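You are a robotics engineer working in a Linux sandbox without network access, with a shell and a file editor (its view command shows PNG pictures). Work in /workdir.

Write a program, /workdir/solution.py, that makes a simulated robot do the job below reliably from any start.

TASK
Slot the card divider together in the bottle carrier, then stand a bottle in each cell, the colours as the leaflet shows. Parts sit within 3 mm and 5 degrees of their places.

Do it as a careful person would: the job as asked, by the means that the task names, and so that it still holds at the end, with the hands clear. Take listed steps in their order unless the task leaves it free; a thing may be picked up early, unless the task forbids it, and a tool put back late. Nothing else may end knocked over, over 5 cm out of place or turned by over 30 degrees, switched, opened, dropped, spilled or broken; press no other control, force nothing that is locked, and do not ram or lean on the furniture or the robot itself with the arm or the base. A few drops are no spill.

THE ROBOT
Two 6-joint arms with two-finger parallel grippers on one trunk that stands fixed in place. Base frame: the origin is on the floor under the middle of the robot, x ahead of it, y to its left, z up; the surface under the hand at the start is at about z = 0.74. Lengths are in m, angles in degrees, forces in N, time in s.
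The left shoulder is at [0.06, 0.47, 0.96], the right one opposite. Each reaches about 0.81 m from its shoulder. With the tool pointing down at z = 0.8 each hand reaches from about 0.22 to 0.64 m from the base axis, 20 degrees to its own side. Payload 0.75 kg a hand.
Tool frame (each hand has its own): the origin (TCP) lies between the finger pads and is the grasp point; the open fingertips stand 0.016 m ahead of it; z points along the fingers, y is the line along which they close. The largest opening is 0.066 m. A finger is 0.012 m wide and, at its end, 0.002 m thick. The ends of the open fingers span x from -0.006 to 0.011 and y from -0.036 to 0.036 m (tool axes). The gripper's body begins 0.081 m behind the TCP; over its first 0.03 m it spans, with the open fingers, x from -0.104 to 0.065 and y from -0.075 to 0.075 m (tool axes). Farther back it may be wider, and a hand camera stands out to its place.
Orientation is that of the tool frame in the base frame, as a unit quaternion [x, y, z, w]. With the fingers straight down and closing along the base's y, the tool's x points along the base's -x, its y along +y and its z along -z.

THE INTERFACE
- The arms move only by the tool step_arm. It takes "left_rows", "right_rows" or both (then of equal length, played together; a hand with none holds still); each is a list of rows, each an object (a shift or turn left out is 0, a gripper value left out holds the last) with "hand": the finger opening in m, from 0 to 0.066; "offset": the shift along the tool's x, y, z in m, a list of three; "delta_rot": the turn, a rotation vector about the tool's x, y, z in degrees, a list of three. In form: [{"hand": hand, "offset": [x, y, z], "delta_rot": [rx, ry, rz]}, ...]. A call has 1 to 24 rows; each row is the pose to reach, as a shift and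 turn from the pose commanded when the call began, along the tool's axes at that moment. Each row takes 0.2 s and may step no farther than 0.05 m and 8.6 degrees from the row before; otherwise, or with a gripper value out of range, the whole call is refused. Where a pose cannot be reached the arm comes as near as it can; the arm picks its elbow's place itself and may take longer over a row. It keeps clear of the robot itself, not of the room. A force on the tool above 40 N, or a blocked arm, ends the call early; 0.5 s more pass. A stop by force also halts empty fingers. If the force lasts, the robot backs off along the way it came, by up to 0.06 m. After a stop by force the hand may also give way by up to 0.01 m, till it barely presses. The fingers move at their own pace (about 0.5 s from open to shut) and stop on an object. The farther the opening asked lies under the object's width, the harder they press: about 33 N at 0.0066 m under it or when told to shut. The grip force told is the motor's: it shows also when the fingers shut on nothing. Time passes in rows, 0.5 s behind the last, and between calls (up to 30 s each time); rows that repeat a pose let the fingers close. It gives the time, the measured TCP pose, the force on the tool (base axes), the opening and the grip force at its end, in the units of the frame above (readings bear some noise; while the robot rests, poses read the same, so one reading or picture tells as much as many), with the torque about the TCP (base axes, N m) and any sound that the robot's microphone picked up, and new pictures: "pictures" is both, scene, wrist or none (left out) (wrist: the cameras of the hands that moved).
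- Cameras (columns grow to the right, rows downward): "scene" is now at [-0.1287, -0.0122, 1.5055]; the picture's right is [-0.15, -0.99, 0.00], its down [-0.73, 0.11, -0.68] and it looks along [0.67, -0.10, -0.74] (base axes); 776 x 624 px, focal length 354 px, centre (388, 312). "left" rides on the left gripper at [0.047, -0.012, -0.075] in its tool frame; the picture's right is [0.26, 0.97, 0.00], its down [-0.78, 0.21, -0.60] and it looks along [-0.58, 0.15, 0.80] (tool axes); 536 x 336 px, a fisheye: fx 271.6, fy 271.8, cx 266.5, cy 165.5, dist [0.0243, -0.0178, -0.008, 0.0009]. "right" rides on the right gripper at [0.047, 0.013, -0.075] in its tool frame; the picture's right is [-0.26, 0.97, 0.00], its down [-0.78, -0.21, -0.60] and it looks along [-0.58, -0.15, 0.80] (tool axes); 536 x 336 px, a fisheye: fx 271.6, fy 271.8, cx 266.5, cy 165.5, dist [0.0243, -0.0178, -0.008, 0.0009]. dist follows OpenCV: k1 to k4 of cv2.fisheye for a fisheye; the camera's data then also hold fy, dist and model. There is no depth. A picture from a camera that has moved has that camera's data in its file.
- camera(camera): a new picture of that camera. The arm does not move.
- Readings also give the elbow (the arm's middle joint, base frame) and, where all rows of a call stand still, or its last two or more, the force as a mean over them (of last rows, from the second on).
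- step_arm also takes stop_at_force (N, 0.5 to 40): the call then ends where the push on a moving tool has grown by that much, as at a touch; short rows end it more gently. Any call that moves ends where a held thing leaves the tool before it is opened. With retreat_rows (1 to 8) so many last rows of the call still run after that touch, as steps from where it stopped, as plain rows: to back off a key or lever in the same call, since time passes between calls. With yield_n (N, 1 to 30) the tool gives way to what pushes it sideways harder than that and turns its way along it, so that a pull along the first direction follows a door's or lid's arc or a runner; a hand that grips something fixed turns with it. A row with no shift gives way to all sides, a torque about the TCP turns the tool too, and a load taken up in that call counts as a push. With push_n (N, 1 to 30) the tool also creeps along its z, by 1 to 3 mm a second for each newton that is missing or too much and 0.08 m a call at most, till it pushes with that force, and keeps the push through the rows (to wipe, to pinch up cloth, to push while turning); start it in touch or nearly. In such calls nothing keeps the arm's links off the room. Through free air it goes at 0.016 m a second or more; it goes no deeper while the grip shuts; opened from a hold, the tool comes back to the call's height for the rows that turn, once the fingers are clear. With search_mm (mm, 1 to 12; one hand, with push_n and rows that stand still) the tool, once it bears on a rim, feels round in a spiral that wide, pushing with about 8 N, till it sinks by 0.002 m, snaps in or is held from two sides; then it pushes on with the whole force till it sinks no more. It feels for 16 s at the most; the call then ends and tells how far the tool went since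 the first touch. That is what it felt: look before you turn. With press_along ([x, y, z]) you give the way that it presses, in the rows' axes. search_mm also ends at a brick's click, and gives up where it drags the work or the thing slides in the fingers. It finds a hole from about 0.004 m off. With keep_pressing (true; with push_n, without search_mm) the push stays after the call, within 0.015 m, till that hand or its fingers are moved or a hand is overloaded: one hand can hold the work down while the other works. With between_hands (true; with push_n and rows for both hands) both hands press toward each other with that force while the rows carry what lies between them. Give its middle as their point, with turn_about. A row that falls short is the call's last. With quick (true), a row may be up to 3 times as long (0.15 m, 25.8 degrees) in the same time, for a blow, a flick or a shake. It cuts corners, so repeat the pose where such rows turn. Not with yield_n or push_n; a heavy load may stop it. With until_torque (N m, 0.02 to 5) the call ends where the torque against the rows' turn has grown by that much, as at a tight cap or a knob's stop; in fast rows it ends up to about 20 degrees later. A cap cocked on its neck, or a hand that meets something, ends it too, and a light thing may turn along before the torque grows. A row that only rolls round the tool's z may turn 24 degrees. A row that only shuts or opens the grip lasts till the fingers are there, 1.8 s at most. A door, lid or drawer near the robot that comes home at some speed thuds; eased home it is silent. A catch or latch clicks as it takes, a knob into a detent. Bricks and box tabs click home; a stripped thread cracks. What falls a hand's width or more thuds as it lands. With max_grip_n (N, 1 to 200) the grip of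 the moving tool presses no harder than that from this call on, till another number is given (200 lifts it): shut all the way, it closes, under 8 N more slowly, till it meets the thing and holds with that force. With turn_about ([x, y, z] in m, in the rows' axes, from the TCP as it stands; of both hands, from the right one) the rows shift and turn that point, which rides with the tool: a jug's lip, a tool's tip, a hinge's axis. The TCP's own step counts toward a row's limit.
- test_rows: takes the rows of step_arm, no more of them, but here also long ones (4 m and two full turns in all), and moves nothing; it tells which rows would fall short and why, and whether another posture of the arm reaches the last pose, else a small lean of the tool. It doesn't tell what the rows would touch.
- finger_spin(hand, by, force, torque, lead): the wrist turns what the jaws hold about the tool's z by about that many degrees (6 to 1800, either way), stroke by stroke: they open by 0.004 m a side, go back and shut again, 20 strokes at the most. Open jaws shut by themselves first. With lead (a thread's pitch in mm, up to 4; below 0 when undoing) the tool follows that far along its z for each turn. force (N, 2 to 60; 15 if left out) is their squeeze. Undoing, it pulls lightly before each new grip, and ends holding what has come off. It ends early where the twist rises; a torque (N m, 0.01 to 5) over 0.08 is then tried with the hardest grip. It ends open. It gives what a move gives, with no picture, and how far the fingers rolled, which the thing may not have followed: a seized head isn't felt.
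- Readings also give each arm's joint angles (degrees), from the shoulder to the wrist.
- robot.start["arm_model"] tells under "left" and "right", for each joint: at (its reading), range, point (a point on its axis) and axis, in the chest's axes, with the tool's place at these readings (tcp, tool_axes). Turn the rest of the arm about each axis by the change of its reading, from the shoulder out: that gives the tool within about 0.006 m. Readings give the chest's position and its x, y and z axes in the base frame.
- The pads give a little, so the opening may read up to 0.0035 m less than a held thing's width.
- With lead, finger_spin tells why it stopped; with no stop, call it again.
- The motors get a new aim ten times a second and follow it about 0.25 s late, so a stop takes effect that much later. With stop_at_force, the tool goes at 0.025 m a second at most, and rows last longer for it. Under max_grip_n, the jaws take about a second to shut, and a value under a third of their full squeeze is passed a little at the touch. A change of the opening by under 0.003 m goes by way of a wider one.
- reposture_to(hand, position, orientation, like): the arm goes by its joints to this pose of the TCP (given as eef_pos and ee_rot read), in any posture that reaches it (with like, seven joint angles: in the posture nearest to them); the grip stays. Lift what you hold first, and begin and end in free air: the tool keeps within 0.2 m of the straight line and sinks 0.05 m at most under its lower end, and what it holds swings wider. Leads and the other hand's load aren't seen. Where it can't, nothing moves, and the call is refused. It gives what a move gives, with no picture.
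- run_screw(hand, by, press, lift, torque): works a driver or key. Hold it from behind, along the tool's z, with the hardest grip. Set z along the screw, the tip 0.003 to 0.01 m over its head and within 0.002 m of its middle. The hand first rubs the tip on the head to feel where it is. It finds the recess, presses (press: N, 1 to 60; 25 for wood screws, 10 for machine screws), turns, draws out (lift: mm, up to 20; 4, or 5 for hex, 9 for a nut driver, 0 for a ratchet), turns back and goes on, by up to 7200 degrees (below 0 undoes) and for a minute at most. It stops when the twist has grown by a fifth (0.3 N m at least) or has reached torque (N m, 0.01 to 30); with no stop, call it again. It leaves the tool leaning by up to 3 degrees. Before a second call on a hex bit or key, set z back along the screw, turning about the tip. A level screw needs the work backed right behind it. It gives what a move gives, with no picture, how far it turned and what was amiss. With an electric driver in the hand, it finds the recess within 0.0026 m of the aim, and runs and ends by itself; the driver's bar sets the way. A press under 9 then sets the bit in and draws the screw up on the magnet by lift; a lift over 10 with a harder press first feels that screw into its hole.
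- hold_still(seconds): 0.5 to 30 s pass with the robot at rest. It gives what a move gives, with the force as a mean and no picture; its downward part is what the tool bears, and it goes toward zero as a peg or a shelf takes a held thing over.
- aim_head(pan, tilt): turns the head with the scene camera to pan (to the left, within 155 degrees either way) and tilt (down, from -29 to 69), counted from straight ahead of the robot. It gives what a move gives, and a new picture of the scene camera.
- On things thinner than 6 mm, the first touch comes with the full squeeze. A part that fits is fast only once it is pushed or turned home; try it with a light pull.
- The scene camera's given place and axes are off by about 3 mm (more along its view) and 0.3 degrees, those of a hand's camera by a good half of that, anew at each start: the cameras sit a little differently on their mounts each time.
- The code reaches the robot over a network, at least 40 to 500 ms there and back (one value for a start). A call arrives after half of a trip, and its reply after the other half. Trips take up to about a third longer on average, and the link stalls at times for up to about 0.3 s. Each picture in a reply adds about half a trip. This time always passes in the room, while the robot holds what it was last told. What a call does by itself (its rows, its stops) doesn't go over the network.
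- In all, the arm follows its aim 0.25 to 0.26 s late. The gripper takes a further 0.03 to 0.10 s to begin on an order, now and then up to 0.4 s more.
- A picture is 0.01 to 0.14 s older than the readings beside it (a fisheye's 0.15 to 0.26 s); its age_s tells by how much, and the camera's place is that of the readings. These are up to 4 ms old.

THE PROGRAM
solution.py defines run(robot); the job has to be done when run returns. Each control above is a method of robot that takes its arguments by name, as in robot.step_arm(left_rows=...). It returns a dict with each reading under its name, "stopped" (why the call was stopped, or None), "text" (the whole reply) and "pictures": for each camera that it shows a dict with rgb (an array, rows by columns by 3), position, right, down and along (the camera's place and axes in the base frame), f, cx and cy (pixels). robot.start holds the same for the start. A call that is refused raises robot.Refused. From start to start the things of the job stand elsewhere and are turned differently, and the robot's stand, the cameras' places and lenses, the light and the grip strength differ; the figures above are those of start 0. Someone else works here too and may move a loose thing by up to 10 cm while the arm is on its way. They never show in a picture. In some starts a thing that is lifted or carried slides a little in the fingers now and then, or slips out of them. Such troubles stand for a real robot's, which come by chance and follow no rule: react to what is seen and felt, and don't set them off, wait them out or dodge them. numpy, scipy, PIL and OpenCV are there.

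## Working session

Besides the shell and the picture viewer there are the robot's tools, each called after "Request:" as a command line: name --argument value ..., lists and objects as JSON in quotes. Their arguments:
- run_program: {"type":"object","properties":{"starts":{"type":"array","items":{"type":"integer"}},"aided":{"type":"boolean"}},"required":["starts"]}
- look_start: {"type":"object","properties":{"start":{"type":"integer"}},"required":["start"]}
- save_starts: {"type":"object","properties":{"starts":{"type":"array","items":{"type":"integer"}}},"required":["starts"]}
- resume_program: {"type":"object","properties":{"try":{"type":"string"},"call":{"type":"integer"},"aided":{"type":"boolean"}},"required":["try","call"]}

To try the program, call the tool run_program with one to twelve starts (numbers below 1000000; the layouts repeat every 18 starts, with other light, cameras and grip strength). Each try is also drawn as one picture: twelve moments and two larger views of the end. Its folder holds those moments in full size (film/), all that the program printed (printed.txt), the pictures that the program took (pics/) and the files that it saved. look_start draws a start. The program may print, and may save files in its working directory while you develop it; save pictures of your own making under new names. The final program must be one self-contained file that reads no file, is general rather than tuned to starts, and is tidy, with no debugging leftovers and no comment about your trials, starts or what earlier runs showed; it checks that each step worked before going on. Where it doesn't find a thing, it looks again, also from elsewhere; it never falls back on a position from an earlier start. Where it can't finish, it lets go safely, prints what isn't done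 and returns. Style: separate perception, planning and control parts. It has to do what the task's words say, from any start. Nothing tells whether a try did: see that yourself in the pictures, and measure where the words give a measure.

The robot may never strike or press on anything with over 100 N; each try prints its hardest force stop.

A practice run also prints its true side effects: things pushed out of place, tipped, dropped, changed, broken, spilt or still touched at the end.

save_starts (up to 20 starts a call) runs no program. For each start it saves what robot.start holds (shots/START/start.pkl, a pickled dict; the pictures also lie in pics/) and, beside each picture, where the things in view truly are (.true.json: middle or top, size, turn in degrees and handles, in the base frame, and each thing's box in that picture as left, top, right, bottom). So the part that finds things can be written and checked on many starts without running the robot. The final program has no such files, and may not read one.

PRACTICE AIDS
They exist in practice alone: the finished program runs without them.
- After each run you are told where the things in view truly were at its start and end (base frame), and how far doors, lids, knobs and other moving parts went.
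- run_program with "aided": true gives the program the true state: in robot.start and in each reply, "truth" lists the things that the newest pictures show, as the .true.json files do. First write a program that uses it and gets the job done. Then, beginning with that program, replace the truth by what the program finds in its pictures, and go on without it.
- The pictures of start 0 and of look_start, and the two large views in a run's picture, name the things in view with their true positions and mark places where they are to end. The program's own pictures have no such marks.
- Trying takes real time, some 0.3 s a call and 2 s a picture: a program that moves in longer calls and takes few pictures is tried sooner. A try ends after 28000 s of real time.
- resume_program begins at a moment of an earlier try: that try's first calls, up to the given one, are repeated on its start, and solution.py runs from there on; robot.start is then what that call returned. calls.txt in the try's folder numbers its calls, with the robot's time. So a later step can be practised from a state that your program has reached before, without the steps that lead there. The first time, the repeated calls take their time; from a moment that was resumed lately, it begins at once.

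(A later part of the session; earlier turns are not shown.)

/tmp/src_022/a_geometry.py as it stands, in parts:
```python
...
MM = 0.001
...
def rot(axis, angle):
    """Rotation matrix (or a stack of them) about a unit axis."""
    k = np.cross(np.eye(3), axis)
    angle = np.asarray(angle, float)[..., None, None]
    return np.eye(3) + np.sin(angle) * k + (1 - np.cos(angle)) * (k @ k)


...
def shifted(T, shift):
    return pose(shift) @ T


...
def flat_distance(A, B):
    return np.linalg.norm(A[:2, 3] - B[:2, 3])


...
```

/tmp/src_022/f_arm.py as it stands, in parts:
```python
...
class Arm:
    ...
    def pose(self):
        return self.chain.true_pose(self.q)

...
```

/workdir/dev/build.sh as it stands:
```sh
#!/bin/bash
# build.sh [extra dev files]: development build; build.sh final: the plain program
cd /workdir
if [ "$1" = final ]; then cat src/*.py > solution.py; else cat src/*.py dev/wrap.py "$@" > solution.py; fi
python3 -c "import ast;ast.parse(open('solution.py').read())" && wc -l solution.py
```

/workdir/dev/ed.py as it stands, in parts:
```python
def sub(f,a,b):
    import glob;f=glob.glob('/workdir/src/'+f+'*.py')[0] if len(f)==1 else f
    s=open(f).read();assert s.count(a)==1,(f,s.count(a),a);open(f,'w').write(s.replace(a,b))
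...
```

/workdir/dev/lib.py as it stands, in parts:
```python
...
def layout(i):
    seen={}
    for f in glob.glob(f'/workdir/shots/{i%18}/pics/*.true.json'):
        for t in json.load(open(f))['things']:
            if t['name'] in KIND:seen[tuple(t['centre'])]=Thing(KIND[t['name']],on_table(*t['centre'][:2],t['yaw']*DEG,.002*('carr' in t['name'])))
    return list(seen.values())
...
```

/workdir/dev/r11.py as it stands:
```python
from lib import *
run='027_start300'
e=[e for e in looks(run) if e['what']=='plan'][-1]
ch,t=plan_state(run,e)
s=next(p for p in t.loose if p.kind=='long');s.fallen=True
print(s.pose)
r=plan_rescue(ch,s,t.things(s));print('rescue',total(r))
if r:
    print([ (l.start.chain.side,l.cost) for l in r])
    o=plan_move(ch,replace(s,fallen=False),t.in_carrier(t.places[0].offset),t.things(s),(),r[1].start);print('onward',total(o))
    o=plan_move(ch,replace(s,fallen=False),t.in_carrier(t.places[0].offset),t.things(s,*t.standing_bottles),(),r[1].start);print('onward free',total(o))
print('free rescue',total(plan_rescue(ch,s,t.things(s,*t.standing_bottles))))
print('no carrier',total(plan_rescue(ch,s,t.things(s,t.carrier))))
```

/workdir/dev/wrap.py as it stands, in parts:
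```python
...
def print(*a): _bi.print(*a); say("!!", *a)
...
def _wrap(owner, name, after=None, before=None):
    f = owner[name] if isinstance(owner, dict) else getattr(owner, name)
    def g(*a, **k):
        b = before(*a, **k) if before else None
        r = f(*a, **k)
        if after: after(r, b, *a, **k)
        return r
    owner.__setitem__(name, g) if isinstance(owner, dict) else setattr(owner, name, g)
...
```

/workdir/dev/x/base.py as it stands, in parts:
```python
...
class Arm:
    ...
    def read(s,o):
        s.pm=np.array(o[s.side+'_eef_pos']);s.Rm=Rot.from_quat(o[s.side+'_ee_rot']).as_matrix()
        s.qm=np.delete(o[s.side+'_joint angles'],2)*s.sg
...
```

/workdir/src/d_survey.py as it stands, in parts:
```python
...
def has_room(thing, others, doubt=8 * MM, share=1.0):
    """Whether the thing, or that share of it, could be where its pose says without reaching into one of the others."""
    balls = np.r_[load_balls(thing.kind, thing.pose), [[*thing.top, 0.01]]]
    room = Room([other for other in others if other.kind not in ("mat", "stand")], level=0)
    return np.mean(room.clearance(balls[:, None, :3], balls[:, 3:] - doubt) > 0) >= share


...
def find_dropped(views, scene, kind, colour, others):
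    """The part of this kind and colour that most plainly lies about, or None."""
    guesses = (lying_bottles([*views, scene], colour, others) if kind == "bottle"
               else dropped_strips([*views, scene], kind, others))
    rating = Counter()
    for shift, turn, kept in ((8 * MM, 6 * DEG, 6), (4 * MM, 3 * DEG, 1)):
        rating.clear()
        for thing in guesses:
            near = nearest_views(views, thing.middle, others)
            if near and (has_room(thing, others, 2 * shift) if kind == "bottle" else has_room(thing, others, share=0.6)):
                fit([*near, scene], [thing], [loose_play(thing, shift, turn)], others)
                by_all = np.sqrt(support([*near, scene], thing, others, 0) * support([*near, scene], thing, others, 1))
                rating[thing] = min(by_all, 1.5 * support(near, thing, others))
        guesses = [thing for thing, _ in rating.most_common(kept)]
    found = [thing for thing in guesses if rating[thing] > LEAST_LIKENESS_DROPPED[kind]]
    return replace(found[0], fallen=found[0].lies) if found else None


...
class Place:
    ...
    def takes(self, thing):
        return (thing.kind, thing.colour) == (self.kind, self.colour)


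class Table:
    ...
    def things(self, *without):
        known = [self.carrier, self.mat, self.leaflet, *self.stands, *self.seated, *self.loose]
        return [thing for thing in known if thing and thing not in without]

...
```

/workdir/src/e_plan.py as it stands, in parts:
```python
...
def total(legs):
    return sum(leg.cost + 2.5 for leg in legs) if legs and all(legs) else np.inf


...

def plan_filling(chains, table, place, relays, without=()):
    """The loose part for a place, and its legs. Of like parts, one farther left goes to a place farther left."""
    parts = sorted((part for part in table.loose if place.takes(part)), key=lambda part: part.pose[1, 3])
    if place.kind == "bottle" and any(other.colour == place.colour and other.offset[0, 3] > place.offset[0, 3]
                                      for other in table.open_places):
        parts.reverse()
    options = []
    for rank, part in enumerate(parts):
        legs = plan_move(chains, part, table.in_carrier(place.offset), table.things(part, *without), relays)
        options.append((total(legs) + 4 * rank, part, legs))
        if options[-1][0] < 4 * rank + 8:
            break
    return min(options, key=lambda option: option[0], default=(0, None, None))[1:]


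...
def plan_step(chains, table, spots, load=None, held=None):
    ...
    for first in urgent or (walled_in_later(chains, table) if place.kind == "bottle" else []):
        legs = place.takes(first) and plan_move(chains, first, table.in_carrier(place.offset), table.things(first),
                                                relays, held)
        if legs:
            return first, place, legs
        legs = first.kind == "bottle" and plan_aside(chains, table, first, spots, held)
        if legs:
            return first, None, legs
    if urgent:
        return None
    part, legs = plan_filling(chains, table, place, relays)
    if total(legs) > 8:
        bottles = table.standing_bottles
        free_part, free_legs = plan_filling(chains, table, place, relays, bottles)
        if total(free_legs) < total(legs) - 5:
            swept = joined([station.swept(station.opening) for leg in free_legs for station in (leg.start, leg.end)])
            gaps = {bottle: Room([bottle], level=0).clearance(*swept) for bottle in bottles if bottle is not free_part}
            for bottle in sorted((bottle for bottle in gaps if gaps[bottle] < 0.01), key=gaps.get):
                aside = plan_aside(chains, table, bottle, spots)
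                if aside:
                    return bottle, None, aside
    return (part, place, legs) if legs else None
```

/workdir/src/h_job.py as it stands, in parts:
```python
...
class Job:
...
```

```bash
cd /workdir; sed -n '/^def support/,$p' src/c_fit.py; cat dev/x/few.py; sed -n 1,200p dev/wrap.py | cut -c1-200
```

```text
def support(views, thing, others=(), patch=None):
    """The share of the thing's visible outline that lies on edges; little that is visible counts against it."""
    outlines = [Outline(view, thing, others, thing.top) for view in views]
    hits = np.concatenate([outline.hits()[(outline.patch == patch) | (patch is None)] for outline in outlines])
    return hits.sum() / (len(hits) + 2)


def is_there(views, thing, others):
    """Whether the views show the thing where its pose says; of a bottle, the cap or the glass will do."""
    return any(support(views, thing, others, patch) > LEAST_SUPPORT
               for patch in ((0, 1) if thing.kind == "bottle" else (None,)))


def locate(views, things, plays, others, sought):
    """Fit, if need be once more with wider play. Whether the sought things were found; if not, nothing is moved."""
    before = {member: member.pose for play in plays for member in play.members}
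    for widening in (1, 3):
        for play in plays:
            play.spread = play.spread * widening
        fit(views, things, plays, others)
        if all(is_there(views, thing, others) for thing in sought):
            return True
        for member, T in before.items():
            member.pose = T
    return False


def find_swing(views, bottle, others):
    """If the glass of a held bottle is in sight but not where it is thought to be, try how far it has swung."""
    def glass_hits(thing):
        outlines = [Outline(view, thing, others, thing.top) for view in views]
        return np.concatenate([outline.hits()[outline.patch == 1] for outline in outlines])

    hits = glass_hits(bottle)
    if len(hits) < 6 or hits.mean() > 0.6:
        return
    best, start = 1.15 * hits.sum() + 1, replace(bottle)
    swings = np.mgrid[-20:21:4, -20:21:4, 0:1].reshape(3, -1).T * DEG
    for swing in swings[np.linalg.norm(swings, axis=1) < 21 * DEG]:
        swung = replace(start, pose=twisted(start.pose, np.r_[0, 0, 0, swing], start.top))
        fit(views, [swung], [play_in(pose(swung.top), [swung], [0.7 * MM] * 3, np.array([1.3, 1.3, 0]) * DEG)], others)
        hits = glass_hits(swung)
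        merit = hits.sum() - np.linalg.norm(swung.pose[:3, 2] - start.pose[:3, 2]) / (5 * DEG)
        if merit > best and hits.sum() > LEAST_SUPPORT * len(hits):
            best, bottle.pose = merit, swung.pose


class Calibration:
    """Learns an arm's errors from pictures in which its camera's pose was found."""

    SCATTER = np.diag(np.r_[[0.8 * MM] * 3, [0.15 * DEG] * 3] ** 2)

    def __init__(self, chain, q, picture):
        self.chain = chain
        self.given_mount = inverse(chain.read_pose(q)) @ frame_of(picture)
        self.lens = Lens(picture, self.given_mount)
        self.covariance = np.diag(chain.ERROR_SPREAD ** 2)
        self.sightings = []

    def mount(self, errors):
        return self.given_mount @ pose(errors[..., 15:18], Rotation.from_rotvec(errors[..., 18:21]).as_matrix())

    def camera_pose(self, q, errors):
        return self.chain.modelled_pose(q, errors) @ self.mount(errors)

    def slopes(self, q, pivot):
        """The camera's pose, and its twist about the pivot for each error."""
        errors = self.chain.errors
        T = self.camera_pose(q, errors)
        D = self.camera_pose(q, errors + 1e-6 * np.eye(len(errors))) @ inverse(T) - np.eye(4)
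        return T, np.c_[D[:, :3] @ np.r_[pivot, 1], D[:, 2, 1], D[:, 0, 2], D[:, 1, 0]].T / 1e-6

    def play(self, q, members):
        pivot = self.chain.true_pose(q)[:3, 3]
        slopes = self.slopes(q, pivot)[1]
        return Play(members, np.linalg.cholesky(slopes @ self.covariance @ slopes.T + self.SCATTER), pivot)

    def learn(self, q, expected, seen, play):
        """Add a sighting and estimate the errors anew from all of them."""
        unspread = inverse(play.spread)
        values = unspread @ twist_between(expected, seen, play.pivot)
        information = unspread.T @ play.information @ unspread
        damping = inverse(np.eye(6) + information @ self.SCATTER)
        self.sightings.append((q, seen, play.pivot, damping @ information, damping @ unspread.T @ values))
        for _ in range(2):
            normal = np.diag(self.chain.ERROR_SPREAD ** -2.0)
            pull = -normal @ self.chain.errors
            for joints, camera, pivot, weight, held_back in self.sightings:
                T, slopes = self.slopes(joints, pivot)
                normal += slopes.T @ weight @ slopes
                pull += slopes.T @ (weight @ twist_between(T, camera, pivot) + held_back)
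            self.covariance = inverse(normal)
            self.chain.errors += self.covariance @ pull
        self.lens.mount, self.lens.masks = self.mount(self.chain.errors), {}

    def pin(self, q, seen):
        """Make the arm's pose agree with where its camera was seen to be."""
        self.chain.slack = inverse(self.chain.modelled_pose(q, self.chain.errors)) @ seen @ inverse(
            self.mount(self.chain.errors))
MOST_TROUBLES = 2


# ---------------------------------------------------------------- development tracing (never in the final file)
import pickle as _pk, time as _tm, traceback as _tb, builtins as _bi
np.set_printoptions(precision=1, suppress=True, linewidth=220)
_U = np.r_[[MM] * 3, [DEG] * 3]
class _D: f = None; n = 0; t = 0; log = []; truth = []; last = {}; job = None; fresh = []
def say(*a): _bi.print(f"[{_D.n} {_D.t:.0f}s]", *a, file=_D.f, flush=True)
def print(*a): _bi.print(*a); say("!!", *a)
class _Rec:
    def __init__(s, r): s.r, s.start, s.Refused = r, r.start, r.Refused
    def __getattr__(s, name):
        def call(**k):
            try: o = getattr(s.r, name)(**k)
            except s.Refused as e: _D.log.append((name, k, str(e))); raise
            _D.n += 1; _D.t = o.get("t") or _D.t
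            if name == "hold_still": _D.fresh = []
            if o.get("truth") and o.get("pictures"): _D.truth = o["truth"]; _D.fresh += [t for t in o["truth"] if t not in _D.fresh]
            if "left_eef_pos" in o: _D.last = o
            _D.log.append((name, k, dict(o, pictures={c: {a: b for a, b in p.items() if a != "rgb"} for c, p in (o.get("pictures") or {}).items()})))
            if o.get("stopped") or "sound" in o["text"]: say("STOP/SOUND", o.get("stopped"), [l for l in o["text"].split("\n") if "sound" in l])
            return {a: b for a, b in o.items() if a != "truth"}
        return call
_KIND = {"long divider strip": "long", "short divider strip": "short", "miniature bottle": "bottle", "bottle carrier": "carrier"}
def _true(t, pool=None):
    m = carry(t.pose, Z * SIZE[t.kind][2] / 2); c = [x for x in (pool or _D.fresh) if _KIND.get(x["name"]) == t.kind]
    if not c: return None, None
    x = min(c, key=lambda x: np.linalg.norm(m - x["centre"])); return x, m - x["centre"]
def _err(t, pool=None):
    car = _D.job.table.carrier; x, e = _true(t, pool); cx, ce = _true(car, pool)
    if ce is not None: _D.off = ce
    if x is None: return ""
    if t is car: return f"true{x['centre'][:2]}{x['yaw']:.0f} off{e / MM}"
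    return f"err{(e - getattr(_D, 'off', 0)) / MM} lean {lean(t.pose) / DEG:.1f}/{x['tilt']}"
def _wrap(owner, name, after=None, before=None):
    f = owner[name] if isinstance(owner, dict) else getattr(owner, name)
    def g(*a, **k):
        b = before(*a, **k) if before else None
        r = f(*a, **k)
        if after: after(r, b, *a, **k)
        return r
    owner.__setitem__(name, g) if isinstance(owner, dict) else setattr(owner, name, g)
def _loc(r, b, views, things, plays, others, sought):
    say("  look", r, " | ".join(f"{t.name} {[round(float(support([v], t, others)), 2) for v in views]} {_err(t)}" for t in things),
        "moved", *[twist_between(T, p.members[0].pose, p.pivot) / _U for T, p in zip(b, plays)])
_wrap(globals(), "locate", _loc, lambda v, t, plays, o, s: [p.members[0].pose for p in plays])
def _fol(r, b, arm, path, opening=None):
    T = arm.chain.true_pose(path[-1])
    say("    mv", arm.side[0], len(path), T[:3, 3] / MM, "e", twist_between(T, arm.pose, T[:3, 3]) / _U, "F", _D.last[arm.side + "_wrist_force"], "q", (arm.q / DEG).round())
_wrap(Arm, "follow", _fol)
_wrap(Arm, "grip", lambda r, b, arm, o: say("    grip", arm.side[0], o, arm.opening, "e", twist_between(b, arm.pose, b[:3, 3]) / _U, "F", _D.last[arm.side + "_wrist_force"]), lambda arm, o: arm.pose)
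def _ps(r, b, *a):
    say("PLAN %.1fs" % (_tm.process_time() - b), r and (r[0].name, r[0].pose[:3, 3] / MM, r[1] and r[1].name, [(l.start.chain.side, round(np.arccos(-l.start.grasp[2, 2]) / DEG), round(float(l.cost), 1
_wrap(globals(), "plan_step", _ps, lambda *a: _tm.process_time())
def _fp(r, b, table, views, scene):
    pool = [t for e in _D.log[-90:] if isinstance(e[2], dict) for t in e[2].get("truth") or []]
    say("PARTS %.1fs" % (_tm.process_time() - b), len(views))
    for t in table.loose: say("   ", t.name, t.pose[:2, 3] / MM, _err(t, pool))
_wrap(Table, "take_stock", _fp, lambda *a: _tm.process_time())
_wrap(globals(), "read_leaflet", lambda r, b, *a: say("LEAFLET", r))
_wrap(Insertion, "release", lambda r, b, ins: say("SEAT", ins.part.name, ins.place.name, "%.1f" % (ins.table.misfit(ins.part, ins.place) / MM), (ins.part.pose[:3, 3] - ins.table.in_carrier(ins.place.o
_wrap(globals(), "find_swing", lambda r, b, v, t, *a: b is not t.pose and say("  SWIVEL", twist_between(b, t.pose, t.top) / _U, _err(t)), lambda v, t, *a: t.pose)
_wrap(Insertion, "miss", lambda r, b, *a: say("      miss", *(r / MM)))
_wrap(Insertion, "lower", lambda r, b, ins, *a: _D.n - b > 1 and say("RETRIES", ins.part.kind, _D.n - b - 1, round(a[-1][2, 3] / MM)), lambda *a: _D.n)
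_wrap(Job, "__init__", lambda r, b, job, robot: setattr(_D, "job", job))
_run = run
def run(robot, out="trace.txt", log="log.pkl"):
    _D.f = open(out, "w"); _D.log = []; _D.n = 0; _D.fresh = robot.start.get("truth") or []
    try: _run(_Rec(robot))
    except Exception: print("CRASH", _tb.format_exc()[-900:])
    finally:
        say("END cpu", _tm.process_time())
        if log: _pk.dump((robot.start, _D.log), open(log, "wb"))
_wrap(globals(), "plan_drag", lambda r, b, c, s, o: say("DRAG %.1fs" % (_tm.process_time() - b), s.middle / MM, "normal", s.pose[:3, 1], r and (r.start.chain.side, replace(s, pose=r.end.pose).middle /
```

```bash
cd /workdir/dev; head -c 400 x/base.py x/e1.py x/e2.py x/e3.py x/long.py x/scatter.py; ls; cat ed.py; sed -n '/^class Thing/,/^def /p' ../src/b_shapes.py ../src/a_geometry.py
```

```text
==> x/base.py <==
import numpy as np, pickle, cv2
from scipy.spatial.transform import Rotation as Rot
np.set_printoptions(precision=4,suppress=True,linewidth=200)
def rz(a): return Rot.from_euler('z',a,degrees=True).as_matrix()
def ry(a): return Rot.from_euler('y',a,degrees=True).as_matrix()
def rx(a): return Rot.from_euler('x',a,degrees=True).as_matrix()
VERB=False
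LO=np.array([-175,-104,2,-175,-105,-175.]);HI=np.
==> x/e1.py <==
def run(robot):
    L=Arm(robot,'left');R=Arm(robot,'right')
    log=[]
    def shot(A,p,Rm,**kw):
        kw.setdefault('pictures','wrist')
        o=A.go(p,Rm,**kw)
        if o: log.append(o)
    R.go([0.25,-0.65,1.05],tool(-45,0,0))
    shot(L,[0.25,0.65,1.05],tool(45,0,0),pictures='scene')
    L.go([0.4,0.3,1.03],tool(0,0,0))
    shot(L,[0.53,0.28,0.87],tool(0,0,0))
    shot(L,[0.56,0.28,0.84
==> x/e2.py <==
def run(robot):
    L=Arm(robot,'left')
    log=[];rng=np.random.default_rng(1)
    for A,m in((L,1),):
        p=np.array([0.4,0.3*m,1.03]);Rm=tool(0,0,0)
        o=robot.reposture_to(hand=A.side,position=p.tolist(),orientation=Rot.from_matrix(Rm).as_quat().tolist())
        A.p,A.R,A.q=p,Rm,A.ik(p,Rm);o['cmd']=(A.side,A.p,A.R,A.q);log.append(o)
        log.append(A.go([0.55,0.2,1.0],tool(0,35,15
==> x/e3.py <==
import pickle
np.set_printoptions(precision=2,suppress=True,linewidth=200)
F=open('trace.txt','w');LOG=[]
def say(*a): print(*a,file=F,flush=True)
def jgo(A,T,**k):
    q=A.chain.solve(T);n=1
    while True:
        Q=A.q+(q-A.q)*np.linspace(0,1,n+1)[:,None];P=A.chain.read_pose(Q)
        d=np.array([twist_between(a,b,a[:3,3]) for a,b in zip(P,P[1:])])
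        if np.linalg.norm(d[:,:3],axis=1).max
==> x/long.py <==
class _End(BaseException): pass
def _stop(*a): raise _End
_wrap(globals(), "hand_over", _stop)
_run2 = run
def run(robot, *a):
    try: _run2(robot, *a)
    except _End: pass

==> x/scatter.py <==
def _work(job):
    rig, table = job.rig, job.table
    job.recover(None); job.survey(); _Drop.doomed = lambda t: True; rng = np.random.default_rng(int(abs(table.loose[-1].pose[0, 3]) * 1e3))
    first = lambda kind, colour="": [t for t in table.loose if (t.kind, t.colour) == (kind, colour)]
    parts = [rng.choice(first("bottle", c)) for c in COLOURS] + first("short")[:rng.integers(1, 3)] + firsta.png
b.png
bench.py
bench_hook.py
build.sh
c.png
c1.py
c2.py
c3.py
c4.py
c5.py
c6.py
cal0.pkl
cand.pkl
cases.pkl
ctl.pkl
ctl.py
dry.py
dry0.txt
dry1.txt
dry10.txt
dry11.txt
dry12.txt
dry13.txt
dry14.txt
dry15.txt
dry16.txt
dry17.txt
dry2.txt
dry3.txt
dry4.txt
dry5.txt
dry6.txt
dry7.txt
dry8.txt
dry9.txt
dryA.out
dryB.out
e1.py
ed.py
endpics.py
ends.png
ends.py
f1.py
f2.py
f3.py
f4.py
f5.py
g1.py
hull.py
k0.py
lib.py
ls7.py
lt.py
m0.png
m1.png
m2.png
m205.png
mont.py
p1.py
p2.py
p3.py
p4.py
p5.py
p6.py
p7.py
p8.py
poses3.pkl
r1.py
r10.py
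r11.py
r2.py
r3.py
r4.py
r5.py
r6.py
r7.py
r8.py
r9.py
replay.py
res.pkl
s1.py
s2.py
s3.py
s4.py
s5.py
s6.py
s7.py
s8.py
s9.py
score.py
sf.py
sl.py
sv.py
t1.py
t10.py
t101.png
t2.py
t3.py
t4.py
t5.py
t6.py
t7.py
t8.py
t9.py
tile.py
v0.py
v1.py
v2.py
v3.py
wrap.py
x
def sub(f,a,b):
    import glob;f=glob.glob('/workdir/src/'+f+'*.py')[0] if len(f)==1 else f
    s=open(f).read();assert s.count(a)==1,(f,s.count(a),a);open(f,'w').write(s.replace(a,b))
def block(f,a,z,b):
    """replace from the start of a up to (not including) z"""
    import glob;f=glob.glob('/workdir/src/'+f+'*.py')[0] if len(f)==1 else f
    s=open(f).read();assert s.count(a)==1,(f,s.count(a),a);i=s.index(a);j=s.index(z,i+1) if z else len(s);open(f,'w').write(s[:i]+b+s[j:])
class Thing:
    """A part counts as fallen from when it is found lying till a hand has it by its top again."""
    kind: str
    pose: np.ndarray
    colour: str = ""
    fallen: bool = False

    @property
    def name(self):
        return f"{self.colour} {self.kind}{' strip' * (self.kind in STRIPS)}".strip()

    @property
    def top(self):
        return carry(self.pose, Z * SIZE[self.kind][2])

    @property
    def middle(self):
        return (self.pose[:3, 3] + self.top) / 2

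    @property
    def lies(self):
        return lean(self.pose) > 35 * DEG

    @property
    def stands_on_table(self):
        return not self.lies and abs(self.pose[2, 3] - TABLE) < MM

    def solids(self):
        """Blocks that make up the thing: (pose of the middle, half sizes, rounding of the upright edges)."""
        x, y, z = SIZE[self.kind] / 2
        if self.kind == "carrier":
            blocks = [([s * (x - WALL / 2), 0, z], [WALL / 2, y, z], 0) for s in (-1, 1)]
            blocks += [([0, s * (y - WALL / 2), z], [x, WALL / 2, z], 0) for s in (-1, 1)]
        elif self.kind == "bottle":
            blocks = [([0, 0, 0.05], [x, y, 0.05], x), ([0, 0, z], [CAP_RADIUS, CAP_RADIUS, z], CAP_RADIUS)]
        else:
            blocks = [([0, 0, z], [x, y, z], 0)]
        return [(self.pose @ pose(middle), np.array(half), rounding) for middle, half, rounding in blocks]


def mirrored(rows, axis):
```

```bash
cd /workdir/dev; export OMP_NUM_THREADS=1; cat > r12.py <<'E'
from lib import *
import re
n=0
for f in sorted(glob.glob('/workdir/runs/*/trace.txt')):
    s=int(f.split('start')[1].split('/')[0]);L=layout(s);txt=open(f).read().split('\n')
    k=[i for i,l in enumerate(txt) if 'PARTS' in l]
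    if not k: continue
    n+=1
    for l in txt[k[0]+1:k[0]+14]:
        m=re.search(r'(long|short|bottle)( strip)? \[ *([-\d.]+) +([-\d.]+) *\]',l)
        if not m or 'PLAN' in l:break
        p=np.array([float(m[3]),float(m[4])])*MM;d=min(np.linalg.norm(t.pose[:2,3]-p) for t in L if t.kind==m[1])
        if d>.016:print(f.split('/')[-2],l[:90],round(d/MM),len([t for t in L if t.kind==m[1]]))
print(n)
E
python3 r12.py | tail -40
```

```text
014_start38 [60 126s]     blue bottle [ 538.1 -545.2] 0.83 err[ 6.3 -1.6 -0.5] lean 0.0/0 18 8
014_start38 [60 126s]     amber bottle [ 581.3 -444. ] 0.84 err[ 4.5 -0.4 -0.5] lean 0.0/0 16 8
014_start38 [60 126s]     clear bottle [ 325.9 -483.9] 0.8 err[ 5.2 -2.3 -0.5] lean 0.0/0 16 8
016_start60 [59 116s]     long strip [706.  283.2] 0.84 err[-0.3  0.5 -0.5] lean 0.0/0 16 1
016_start60 [59 116s]     blue bottle [ 417.  -185.3] 0.69 err[ 0.6 -0.1 -0.5] lean 0.0/0 17 8
016_start60 [59 116s]     amber bottle [ 528.2 -280. ] 0.79 err[ 0.8  1.2 -0.5] lean 0.0/0 18 8
016_start60 [59 116s]     amber bottle [ 631.5 -414.8] 0.74 err[ 0.1  0.5 -0.5] lean 0.0/0 17 8
016_start60 [59 116s]     green bottle [ 453.  -439.1] 0.79 err[ 0.6  0.2 -0.5] lean 0.0/0 17 8
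016_start60 [59 116s]     green bottle [ 688.1 -218.9] 0.84 err[ 0.8  0.3 -0.5] lean 0.0/0 17 8
016_start60 [59 116s]     clear bottle [ 572.7 -202.7] 0.84 err[ 0.4  0.6 -0.5] lean 0.0/0 17 8
016_start60 [59 116s]     clear bottle [ 633.5 -324.4] 0.87 err[ 1.1  0.8 -0.5] lean 0.0/0 18 8
97
```

```bash
cd /workdir/dev; export OMP_NUM_THREADS=1; PYTHONPATH=. python3 - <<'E'
from ed import *
sub('e','''def plan_filling(chains, table, place, relays, without=()):
    """The loose part for a place, and its legs. Of like parts, one farther left goes to a place farther left."""
    parts = sorted((part for part in table.loose if place.takes(part)), key=lambda part: part.pose[1, 3])''',
'''def plan_filling(chains, table, place, parts, relays, without=()):
    """The one of the parts for a place, and its legs. Of like parts, one farther left goes to a place farther left."""
    parts = sorted((part for part in parts if place.takes(part)), key=lambda part: part.pose[1, 3])''')
sub('e','''    if urgent:
        return None
    part, legs = plan_filling(chains, table, place, relays)
''','''    if load:
        return None
    part, legs = plan_filling(chains, table, place, urgent or table.loose, relays)
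''')
sub('e','plan_filling(chains, table, place, relays, bottles)','plan_filling(chains, table, place, urgent or table.loose, relays, bottles)')
sub('d','''            if near and (has_room(thing, others, 2 * shift) if kind == "bottle" else has_room(thing, others, share=0.6)):
''','''            fits_in = has_room(thing, others, 2 * shift) if kind == "bottle" else has_room(thing, others, share=0.6)
            if near and fits_in:
''')
E
cat > x/moved.py <<'E'
# dev only: shifts the believed place of a part before the arm sets out, as if someone had moved the part
class _Mv: n = Counter(); rng = None
_ps0 = plan_step
def plan_step(chains, table, spots, load=None, held=None):
    r = _ps0(chains, table, spots, load, held)
    if _Mv.rng is None: _Mv.rng = np.random.default_rng(int(abs(table.carrier.pose[0, 3]) * 1e7))
    if not r or load or getattr(r[0], "faked", False): return r
    t = r[0]; _Mv.n[t.kind] += 1
    if _Mv.n[t.kind] not in ((1, 3, 5) if t.kind == "bottle" else (1,)): return r
    group = [t] + [s for s in table.stands if flat_distance(s.pose, t.pose) < .01]; old = [g.pose for g in group]; left = 6
    for _ in range(200):
        d = rot(Z, _Mv.rng.uniform(0, 6.3)) @ X * _Mv.rng.uniform(0.012, 0.1)
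        if not has_room(replace(t, pose=shifted(t.pose, d)), table.things(*group), -0.012): continue
        for g in group: g.pose = shifted(g.pose, d)
        r2 = _ps0(chains, table, spots, load, held)
        if r2 and r2[0] is t: print("FAKE MOVE", t.name, -d / MM); return r2
        for g, T in zip(group, old): g.pose = T
        left -= 1
        if not left: break
    return r
_work0 = Job.work
def _work(job):
    class _Next(BaseException): pass
    def nxt(r, b, *a):
        if job.table.places[6].part: raise _Next
    _wrap(Job, "step", nxt)
    try: _work0(job)
    except _Next: print("THREE BOTTLES OK")
Job.work = _work
Job.finish = lambda job: None
E
cat >> r11.py <<'E'
sp=e['spots']
r=plan_step(ch,t,sp);print(r and (r[0].name,r[0].pose[:3,3],r[1],total(r[2])))
E
python3 r11.py | tail -1; cd ..; dev/build.sh dev/x/moved.py; awk 'length>120 {print FILENAME": "FNR}' src/*.py
```

```text
('green bottle', array([ 0.42, -0.26,  0.74]), None, np.float64(3.3974813427536428))
2428 solution.py
```

Request:
run_program --starts '[310,311,312,313,314,315]' --aided true

```text
start 310: the program ran to its end; ended at 732 s after 388 calls; force stops 0; side effects: none; picture: runs/028_start310/film.png
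truly, at the start (base frame, m): long divider strip middle [0.59, 0.28, 0.781], turned -90.0 degrees; short divider strip middle [0.45, 0.2, 0.781], turned 0.0 degrees; short divider strip middle [0.45, 0.27, 0.781], turned 0.0 degrees; short divider strip middle [0.45, 0.34, 0.781], turned 0.0 degrees; miniature bottle middle [0.299, -0.018, 0.809], turned -102.0 degrees; miniature bottle middle [0.313, -0.328, 0.809], turned 128.0 degrees; miniature bottle middle [0.435, -0.36, 0.809], turned 16.0 degrees; miniature bottle middle [0.426, -0.251, 0.809], turned 110.0 degrees; miniature bottle middle [0.212, -0.419, 0.809], turned -114.0 degrees; miniature bottle middle [0.512, -0.224, 0.809], turned 56.0 degrees; miniature bottle middle [0.591, -0.222, 0.809], turned 41.0 degrees; miniature bottle middle [0.601, -0.087, 0.809], turned -92.0 degrees; bottle carrier middle [0.465, 0.0, 0.769], turned -90.0 degrees
truly, at the end (base frame, m): long divider strip middle [0.466, -0.002, 0.787], turned -90.0 degrees; short divider strip middle [0.467, -0.002, 0.787], turned 0.0 degrees; short divider strip middle [0.467, -0.052, 0.787], turned 0.0 degrees; short divider strip middle [0.467, 0.048, 0.787], turned 0.0 degrees; miniature bottle middle [0.638, -0.295, 0.809], turned -162.0 degrees; miniature bottle middle [0.313, -0.328, 0.809], turned 128.0 degrees; miniature bottle middle [0.49, -0.027, 0.815], turned 7.0 degrees; miniature bottle middle [0.426, -0.251, 0.809], turned 110.0 degrees; miniature bottle middle [0.212, -0.419, 0.809], turned -114.0 degrees; miniature bottle middle [0.491, 0.023, 0.815], turned 26.0 degrees; miniature bottle middle [0.591, -0.222, 0.809], turned 41.0 degrees; miniature bottle middle [0.49, 0.073, 0.815], turned -52.0 degrees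; bottle carrier middle [0.467, -0.002, 0.769], turned -90.0 degrees; leaflet middle [0.8, -0.075, 0.873], turned -89.0 degrees
FAKE MOVE long strip [ 20.7 -27.2  -0. ]
FAKE MOVE clear bottle [-70.4 -19.7  -0. ]
Trouble: not seen where expected: clear bottle.
FAKE MOVE short strip [-33.8   0.6  -0. ]
FAKE MOVE amber bottle [ 12.3 -11.1  -0. ]
FAKE MOVE blue bottle [-53.5  28.2  -0. ]
THREE BOTTLES OK

start 311: the program ran to its end; ended at 1018 s after 467 calls; force stops 0; side effects: none; picture: runs/028_start311/film.png
truly, at the start (base frame, m): long divider strip middle [0.69, 0.33, 0.781], turned -90.0 degrees; short divider strip middle [0.55, 0.25, 0.781], turned 0.0 degrees; short divider strip middle [0.55, 0.32, 0.781], turned 0.0 degrees; short divider strip middle [0.55, 0.39, 0.781], turned 0.0 degrees; miniature bottle middle [0.42, -0.082, 0.809], turned 140.0 degrees; miniature bottle middle [0.716, -0.059, 0.809], turned -24.0 degrees; miniature bottle middle [0.618, -0.307, 0.809], turned 81.0 degrees; miniature bottle middle [0.471, -0.24, 0.809], turned -164.0 degrees; miniature bottle middle [0.526, -0.149, 0.809], turned -125.0 degrees; miniature bottle middle [0.392, -0.191, 0.809], turned 89.0 degrees; miniature bottle middle [0.481, -0.422, 0.809], turned 13.0 degrees; miniature bottle middle [0.794, -0.309, 0.809], turned -161.0 degrees; bottle carrier middle [0.565, 0.05, 0.769], turned -90.0 degrees
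truly, at the end (base frame, m): long divider strip middle [0.566, 0.05, 0.787], turned -90.0 degrees; short divider strip middle [0.566, 0.051, 0.787], turned 0.0 degrees; short divider strip middle [0.565, 0.0, 0.787], turned 0.0 degrees; short divider strip middle [0.565, 0.1, 0.787], turned 0.0 degrees; miniature bottle middle [0.42, -0.082, 0.809], turned 140.0 degrees; miniature bottle middle [0.716, -0.059, 0.809], turned -24.0 degrees; miniature bottle middle [0.59, 0.025, 0.815], turned 61.0 degrees; miniature bottle middle [0.471, -0.24, 0.809], turned -164.0 degrees; miniature bottle middle [0.59, 0.076, 0.815], turned -85.0 degrees; miniature bottle middle [0.392, -0.191, 0.809], turned 89.0 degrees; miniature bottle middle [0.592, 0.125, 0.815], turned -152.0 degrees; miniature bottle middle [0.794, -0.309, 0.809], turned -161.0 degrees; bottle carrier middle [0.566, 0.05, 0.769], turned -90.0 degrees; leaflet middle [0.869, 0.053, 0.873], turned -92.0 degrees
FAKE MOVE amber bottle [-4.4 26.2 -0. ]
FAKE MOVE long strip [ 58.9 -76.3  -0. ]
Trouble: not seen where expected: long strip.
FAKE MOVE short strip [-77.9  -2.8  -0. ]
Trouble: not seen where expected: short strip.
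FAKE MOVE green bottle [ 20.4 -25.4  -0. ]
FAKE MOVE blue bottle [28.9 -2.7 -0. ]
Trouble: the left arm stopped: stopped in row 10 (left hand): the held thing left the tool; the commanded pose is now the measured one.
THREE BOTTLES OK

start 312: the program ran to its end; ended at 785 s after 437 calls; force stops 0; side effects: none; picture: runs/028_start312/film.png
truly, at the start (base frame, m): long divider strip middle [0.69, 0.28, 0.781], turned -90.0 degrees; short divider strip middle [0.55, 0.2, 0.781], turned 0.0 degrees; short divider strip middle [0.55, 0.27, 0.781], turned 0.0 degrees; short divider strip middle [0.55, 0.34, 0.781], turned 0.0 degrees; miniature bottle middle [0.556, -0.206, 0.809], turned -174.0 degrees; miniature bottle middle [0.616, -0.328, 0.809], turned -87.0 degrees; miniature bottle middle [0.671, -0.222, 0.809], turned -26.0 degrees; miniature bottle middle [0.436, -0.442, 0.809], turned 102.0 degrees; miniature bottle middle [0.511, -0.284, 0.809], turned 70.0 degrees; miniature bottle middle [0.615, -0.418, 0.809], turned 66.0 degrees; miniature bottle middle [0.4, -0.188, 0.809], turned 161.0 degrees; miniature bottle middle [0.485, 0.152, 0.809], turned -35.0 degrees; bottle carrier middle [0.565, 0.0, 0.769], turned -90.0 degrees
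truly, at the end (base frame, m): long divider strip middle [0.566, 0.0, 0.787], turned -90.0 degrees; short divider strip middle [0.566, 0.05, 0.787], turned 0.0 degrees; short divider strip middle [0.566, 0.0, 0.787], turned 1.0 degrees; short divider strip middle [0.566, -0.05, 0.787], turned 180.0 degrees; miniature bottle middle [0.265, 0.095, 0.809], turned -124.0 degrees; miniature bottle middle [0.616, -0.328, 0.809], turned -87.0 degrees; miniature bottle middle [0.671, -0.222, 0.809], turned -26.0 degrees; miniature bottle middle [0.591, -0.025, 0.815], turned 92.0 degrees; miniature bottle middle [0.591, 0.025, 0.815], turned 40.0 degrees; miniature bottle middle [0.615, -0.418, 0.809], turned 66.0 degrees; miniature bottle middle [0.4, -0.188, 0.809], turned 161.0 degrees; miniature bottle middle [0.592, 0.075, 0.815], turned -5.0 degrees; bottle carrier middle [0.566, 0.0, 0.769], turned -90.0 degrees; leaflet middle [0.835, 0.077, 0.873], turned -88.0 degrees
FAKE MOVE clear bottle [-26.8  -3.6  -0. ]
FAKE MOVE long strip [ 56.7 -55.1  -0. ]
Trouble: the left arm does not reach.
FAKE MOVE short strip [21.3 20.5 -0. ]
FAKE MOVE amber bottle [-17.4  17.4  -0. ]
FAKE MOVE blue bottle [-10.1 -50.9  -0. ]
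THREE BOTTLES OK

start 313: the program ran to its end; ended at 239 s after 125 calls; force stops 0; side effects: long strip is still touched; picture: runs/028_start313/film.png
truly, at the start (base frame, m): long divider strip middle [0.64, 0.23, 0.781], turned -90.0 degrees; short divider strip middle [0.5, 0.15, 0.781], turned 0.0 degrees; short divider strip middle [0.5, 0.22, 0.781], turned 0.0 degrees; short divider strip middle [0.5, 0.29, 0.781], turned 0.0 degrees; miniature bottle middle [0.249, -0.348, 0.809], turned -130.0 degrees; miniature bottle middle [0.572, -0.562, 0.809], turned 137.0 degrees; miniature bottle middle [0.324, -0.54, 0.809], turned 123.0 degrees; miniature bottle middle [0.626, -0.171, 0.809], turned -13.0 degrees; miniature bottle middle [0.391, -0.132, 0.809], turned -117.0 degrees; miniature bottle middle [0.595, -0.369, 0.809], turned -168.0 degrees; miniature bottle middle [0.448, -0.258, 0.809], turned 130.0 degrees; miniature bottle middle [0.305, -0.227, 0.809], turned -77.0 degrees; bottle carrier middle [0.515, -0.05, 0.769], turned -90.0 degrees
truly, at the end (base frame, m): long divider strip middle [0.515, -0.083, 0.945], turned -90.0 degrees; short divider strip middle [0.5, 0.15, 0.781], turned 0.0 degrees; short divider strip middle [0.5, 0.22, 0.781], turned 0.0 degrees; short divider strip middle [0.5, 0.29, 0.781], turned 0.0 degrees; miniature bottle middle [0.249, -0.348, 0.809], turned -130.0 degrees; miniature bottle middle [0.572, -0.562, 0.809], turned 137.0 degrees; miniature bottle middle [0.324, -0.54, 0.809], turned 123.0 degrees; miniature bottle middle [0.626, -0.171, 0.809], turned -13.0 degrees; miniature bottle middle [0.391, -0.132, 0.809], turned -117.0 degrees; miniature bottle middle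 [0.595, -0.369, 0.809], turned -168.0 degrees; miniature bottle middle [0.448, -0.258, 0.809], turned 130.0 degrees; miniature bottle middle [0.305, -0.227, 0.809], turned -77.0 degrees; bottle carrier middle [0.515, -0.05, 0.769], turned -90.0 degrees; leaflet middle [0.785, -0.048, 0.873], turned -86.0 degrees
FAKE MOVE long strip [  1.8 -33.1  -0. ]
Trouble: the long strip is blocked on its way into the long grooves.
Trouble: not seen where expected: carrier or long strip.
Trouble: the left arm does not reach.
Trouble: no way to fill the long grooves.
Trouble: no way to fill the long grooves.
Trouble: no way to fill the long grooves.
Trouble: no way to fill the long grooves.

start 314: the program ran to its end; ended at 436 s after 191 calls; force stops 0; side effects: long strip is still touched; picture: runs/028_start314/film.png
truly, at the start (base frame, m): long divider strip middle [0.59, 0.18, 0.781], turned -90.0 degrees; short divider strip middle [0.45, 0.1, 0.781], turned 0.0 degrees; short divider strip middle [0.45, 0.17, 0.781], turned 0.0 degrees; short divider strip middle [0.45, 0.24, 0.781], turned 0.0 degrees; miniature bottle middle [0.285, -0.098, 0.809], turned 90.0 degrees; miniature bottle middle [0.357, -0.344, 0.809], turned -5.0 degrees; miniature bottle middle [0.553, -0.518, 0.809], turned 11.0 degrees; miniature bottle middle [0.587, -0.322, 0.809], turned -165.0 degrees; miniature bottle middle [0.591, -0.238, 0.809], turned 85.0 degrees; miniature bottle middle [0.462, -0.426, 0.809], turned -119.0 degrees; miniature bottle middle [0.713, -0.407, 0.809], turned -46.0 degrees; miniature bottle middle [0.354, 0.022, 0.809], turned 102.0 degrees; bottle carrier middle [0.465, -0.1, 0.769], turned -90.0 degrees
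truly, at the end (base frame, m): long divider strip middle [0.466, -0.048, 0.869], turned -89.0 degrees; short divider strip middle [0.45, 0.1, 0.781], turned 0.0 degrees; short divider strip middle [0.45, 0.17, 0.781], turned 0.0 degrees; short divider strip middle [0.45, 0.24, 0.781], turned 0.0 degrees; miniature bottle middle [0.285, -0.098, 0.809], turned 90.0 degrees; miniature bottle middle [0.357, -0.344, 0.809], turned -5.0 degrees; miniature bottle middle [0.553, -0.518, 0.809], turned 11.0 degrees; miniature bottle middle [0.587, -0.322, 0.809], turned -165.0 degrees; miniature bottle middle [0.591, -0.238, 0.809], turned 85.0 degrees; miniature bottle middle [0.462, -0.426, 0.809], turned -119.0 degrees; miniature bottle middle [0.713, -0.407, 0.809], turned -46.0 degrees; miniature bottle middle [0.354, 0.022, 0.809], turned 102.0 degrees; bottle carrier middle [0.465, -0.1, 0.769], turned -90.0 degrees; leaflet middle [0.776, -0.142, 0.873], turned -89.0 degrees
FAKE MOVE long strip [-60.1  67.   -0. ]
Trouble: the long strip is blocked on its way into the long grooves.
Trouble: not seen where expected: carrier or long strip.
Trouble: not seen where expected: carrier or long strip.
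Trouble: not seen where expected: carrier or long strip.
Trouble: the long strip is blocked on its way into the long grooves.
Trouble: not seen where expected: carrier or long strip.
Trouble: not seen where expected: carrier or long strip.

start 315: the program ran to its end; ended at 368 s after 177 calls; force stops 0; side effects: long strip is still touched; picture: runs/028_start315/film.png
truly, at the start (base frame, m): long divider strip middle [0.59, 0.38, 0.781], turned -90.0 degrees; short divider strip middle [0.45, 0.3, 0.781], turned 0.0 degrees; short divider strip middle [0.45, 0.37, 0.781], turned 0.0 degrees; short divider strip middle [0.45, 0.44, 0.781], turned 0.0 degrees; miniature bottle middle [0.243, -0.149, 0.809], turned 91.0 degrees; miniature bottle middle [0.332, 0.09, 0.809], turned -131.0 degrees; miniature bottle middle [0.711, -0.323, 0.809], turned -35.0 degrees; miniature bottle middle [0.59, -0.088, 0.809], turned -14.0 degrees; miniature bottle middle [0.543, -0.153, 0.809], turned 178.0 degrees; miniature bottle middle [0.498, -0.399, 0.809], turned -157.0 degrees; miniature bottle middle [0.234, -0.062, 0.809], turned 81.0 degrees; miniature bottle middle [0.682, -0.142, 0.809], turned -118.0 degrees; bottle carrier middle [0.465, 0.1, 0.769], turned -90.0 degrees
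truly, at the end (base frame, m): long divider strip middle [0.465, 0.046, 0.884], turned -90.0 degrees; short divider strip middle [0.45, 0.3, 0.781], turned 0.0 degrees; short divider strip middle [0.45, 0.37, 0.781], turned 0.0 degrees; short divider strip middle [0.45, 0.44, 0.781], turned 0.0 degrees; miniature bottle middle [0.243, -0.149, 0.809], turned 91.0 degrees; miniature bottle middle [0.332, 0.09, 0.809], turned -131.0 degrees; miniature bottle middle [0.711, -0.323, 0.809], turned -35.0 degrees; miniature bottle middle [0.59, -0.088, 0.809], turned -14.0 degrees; miniature bottle middle [0.543, -0.153, 0.809], turned 178.0 degrees; miniature bottle middle [0.498, -0.399, 0.809], turned -157.0 degrees; miniature bottle middle [0.234, -0.062, 0.809], turned 81.0 degrees; miniature bottle middle [0.682, -0.142, 0.809], turned -118.0 degrees; bottle carrier middle [0.465, 0.1, 0.769], turned -90.0 degrees; leaflet middle [0.787, 0.125, 0.873], turned -94.0 degrees
FAKE MOVE long strip [ 15.8 -48.8  -0. ]
Trouble: the long strip is blocked on its way into the long grooves.
Trouble: not seen where expected: carrier or long strip.
Trouble: not seen where expected: carrier or long strip.
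Trouble: not seen where expected: carrier or long strip.
Trouble: the long strip is blocked on its way into the long grooves.
Trouble: not seen where expected: carrier or long strip.
Trouble: not seen where expected: carrier or long strip.
```

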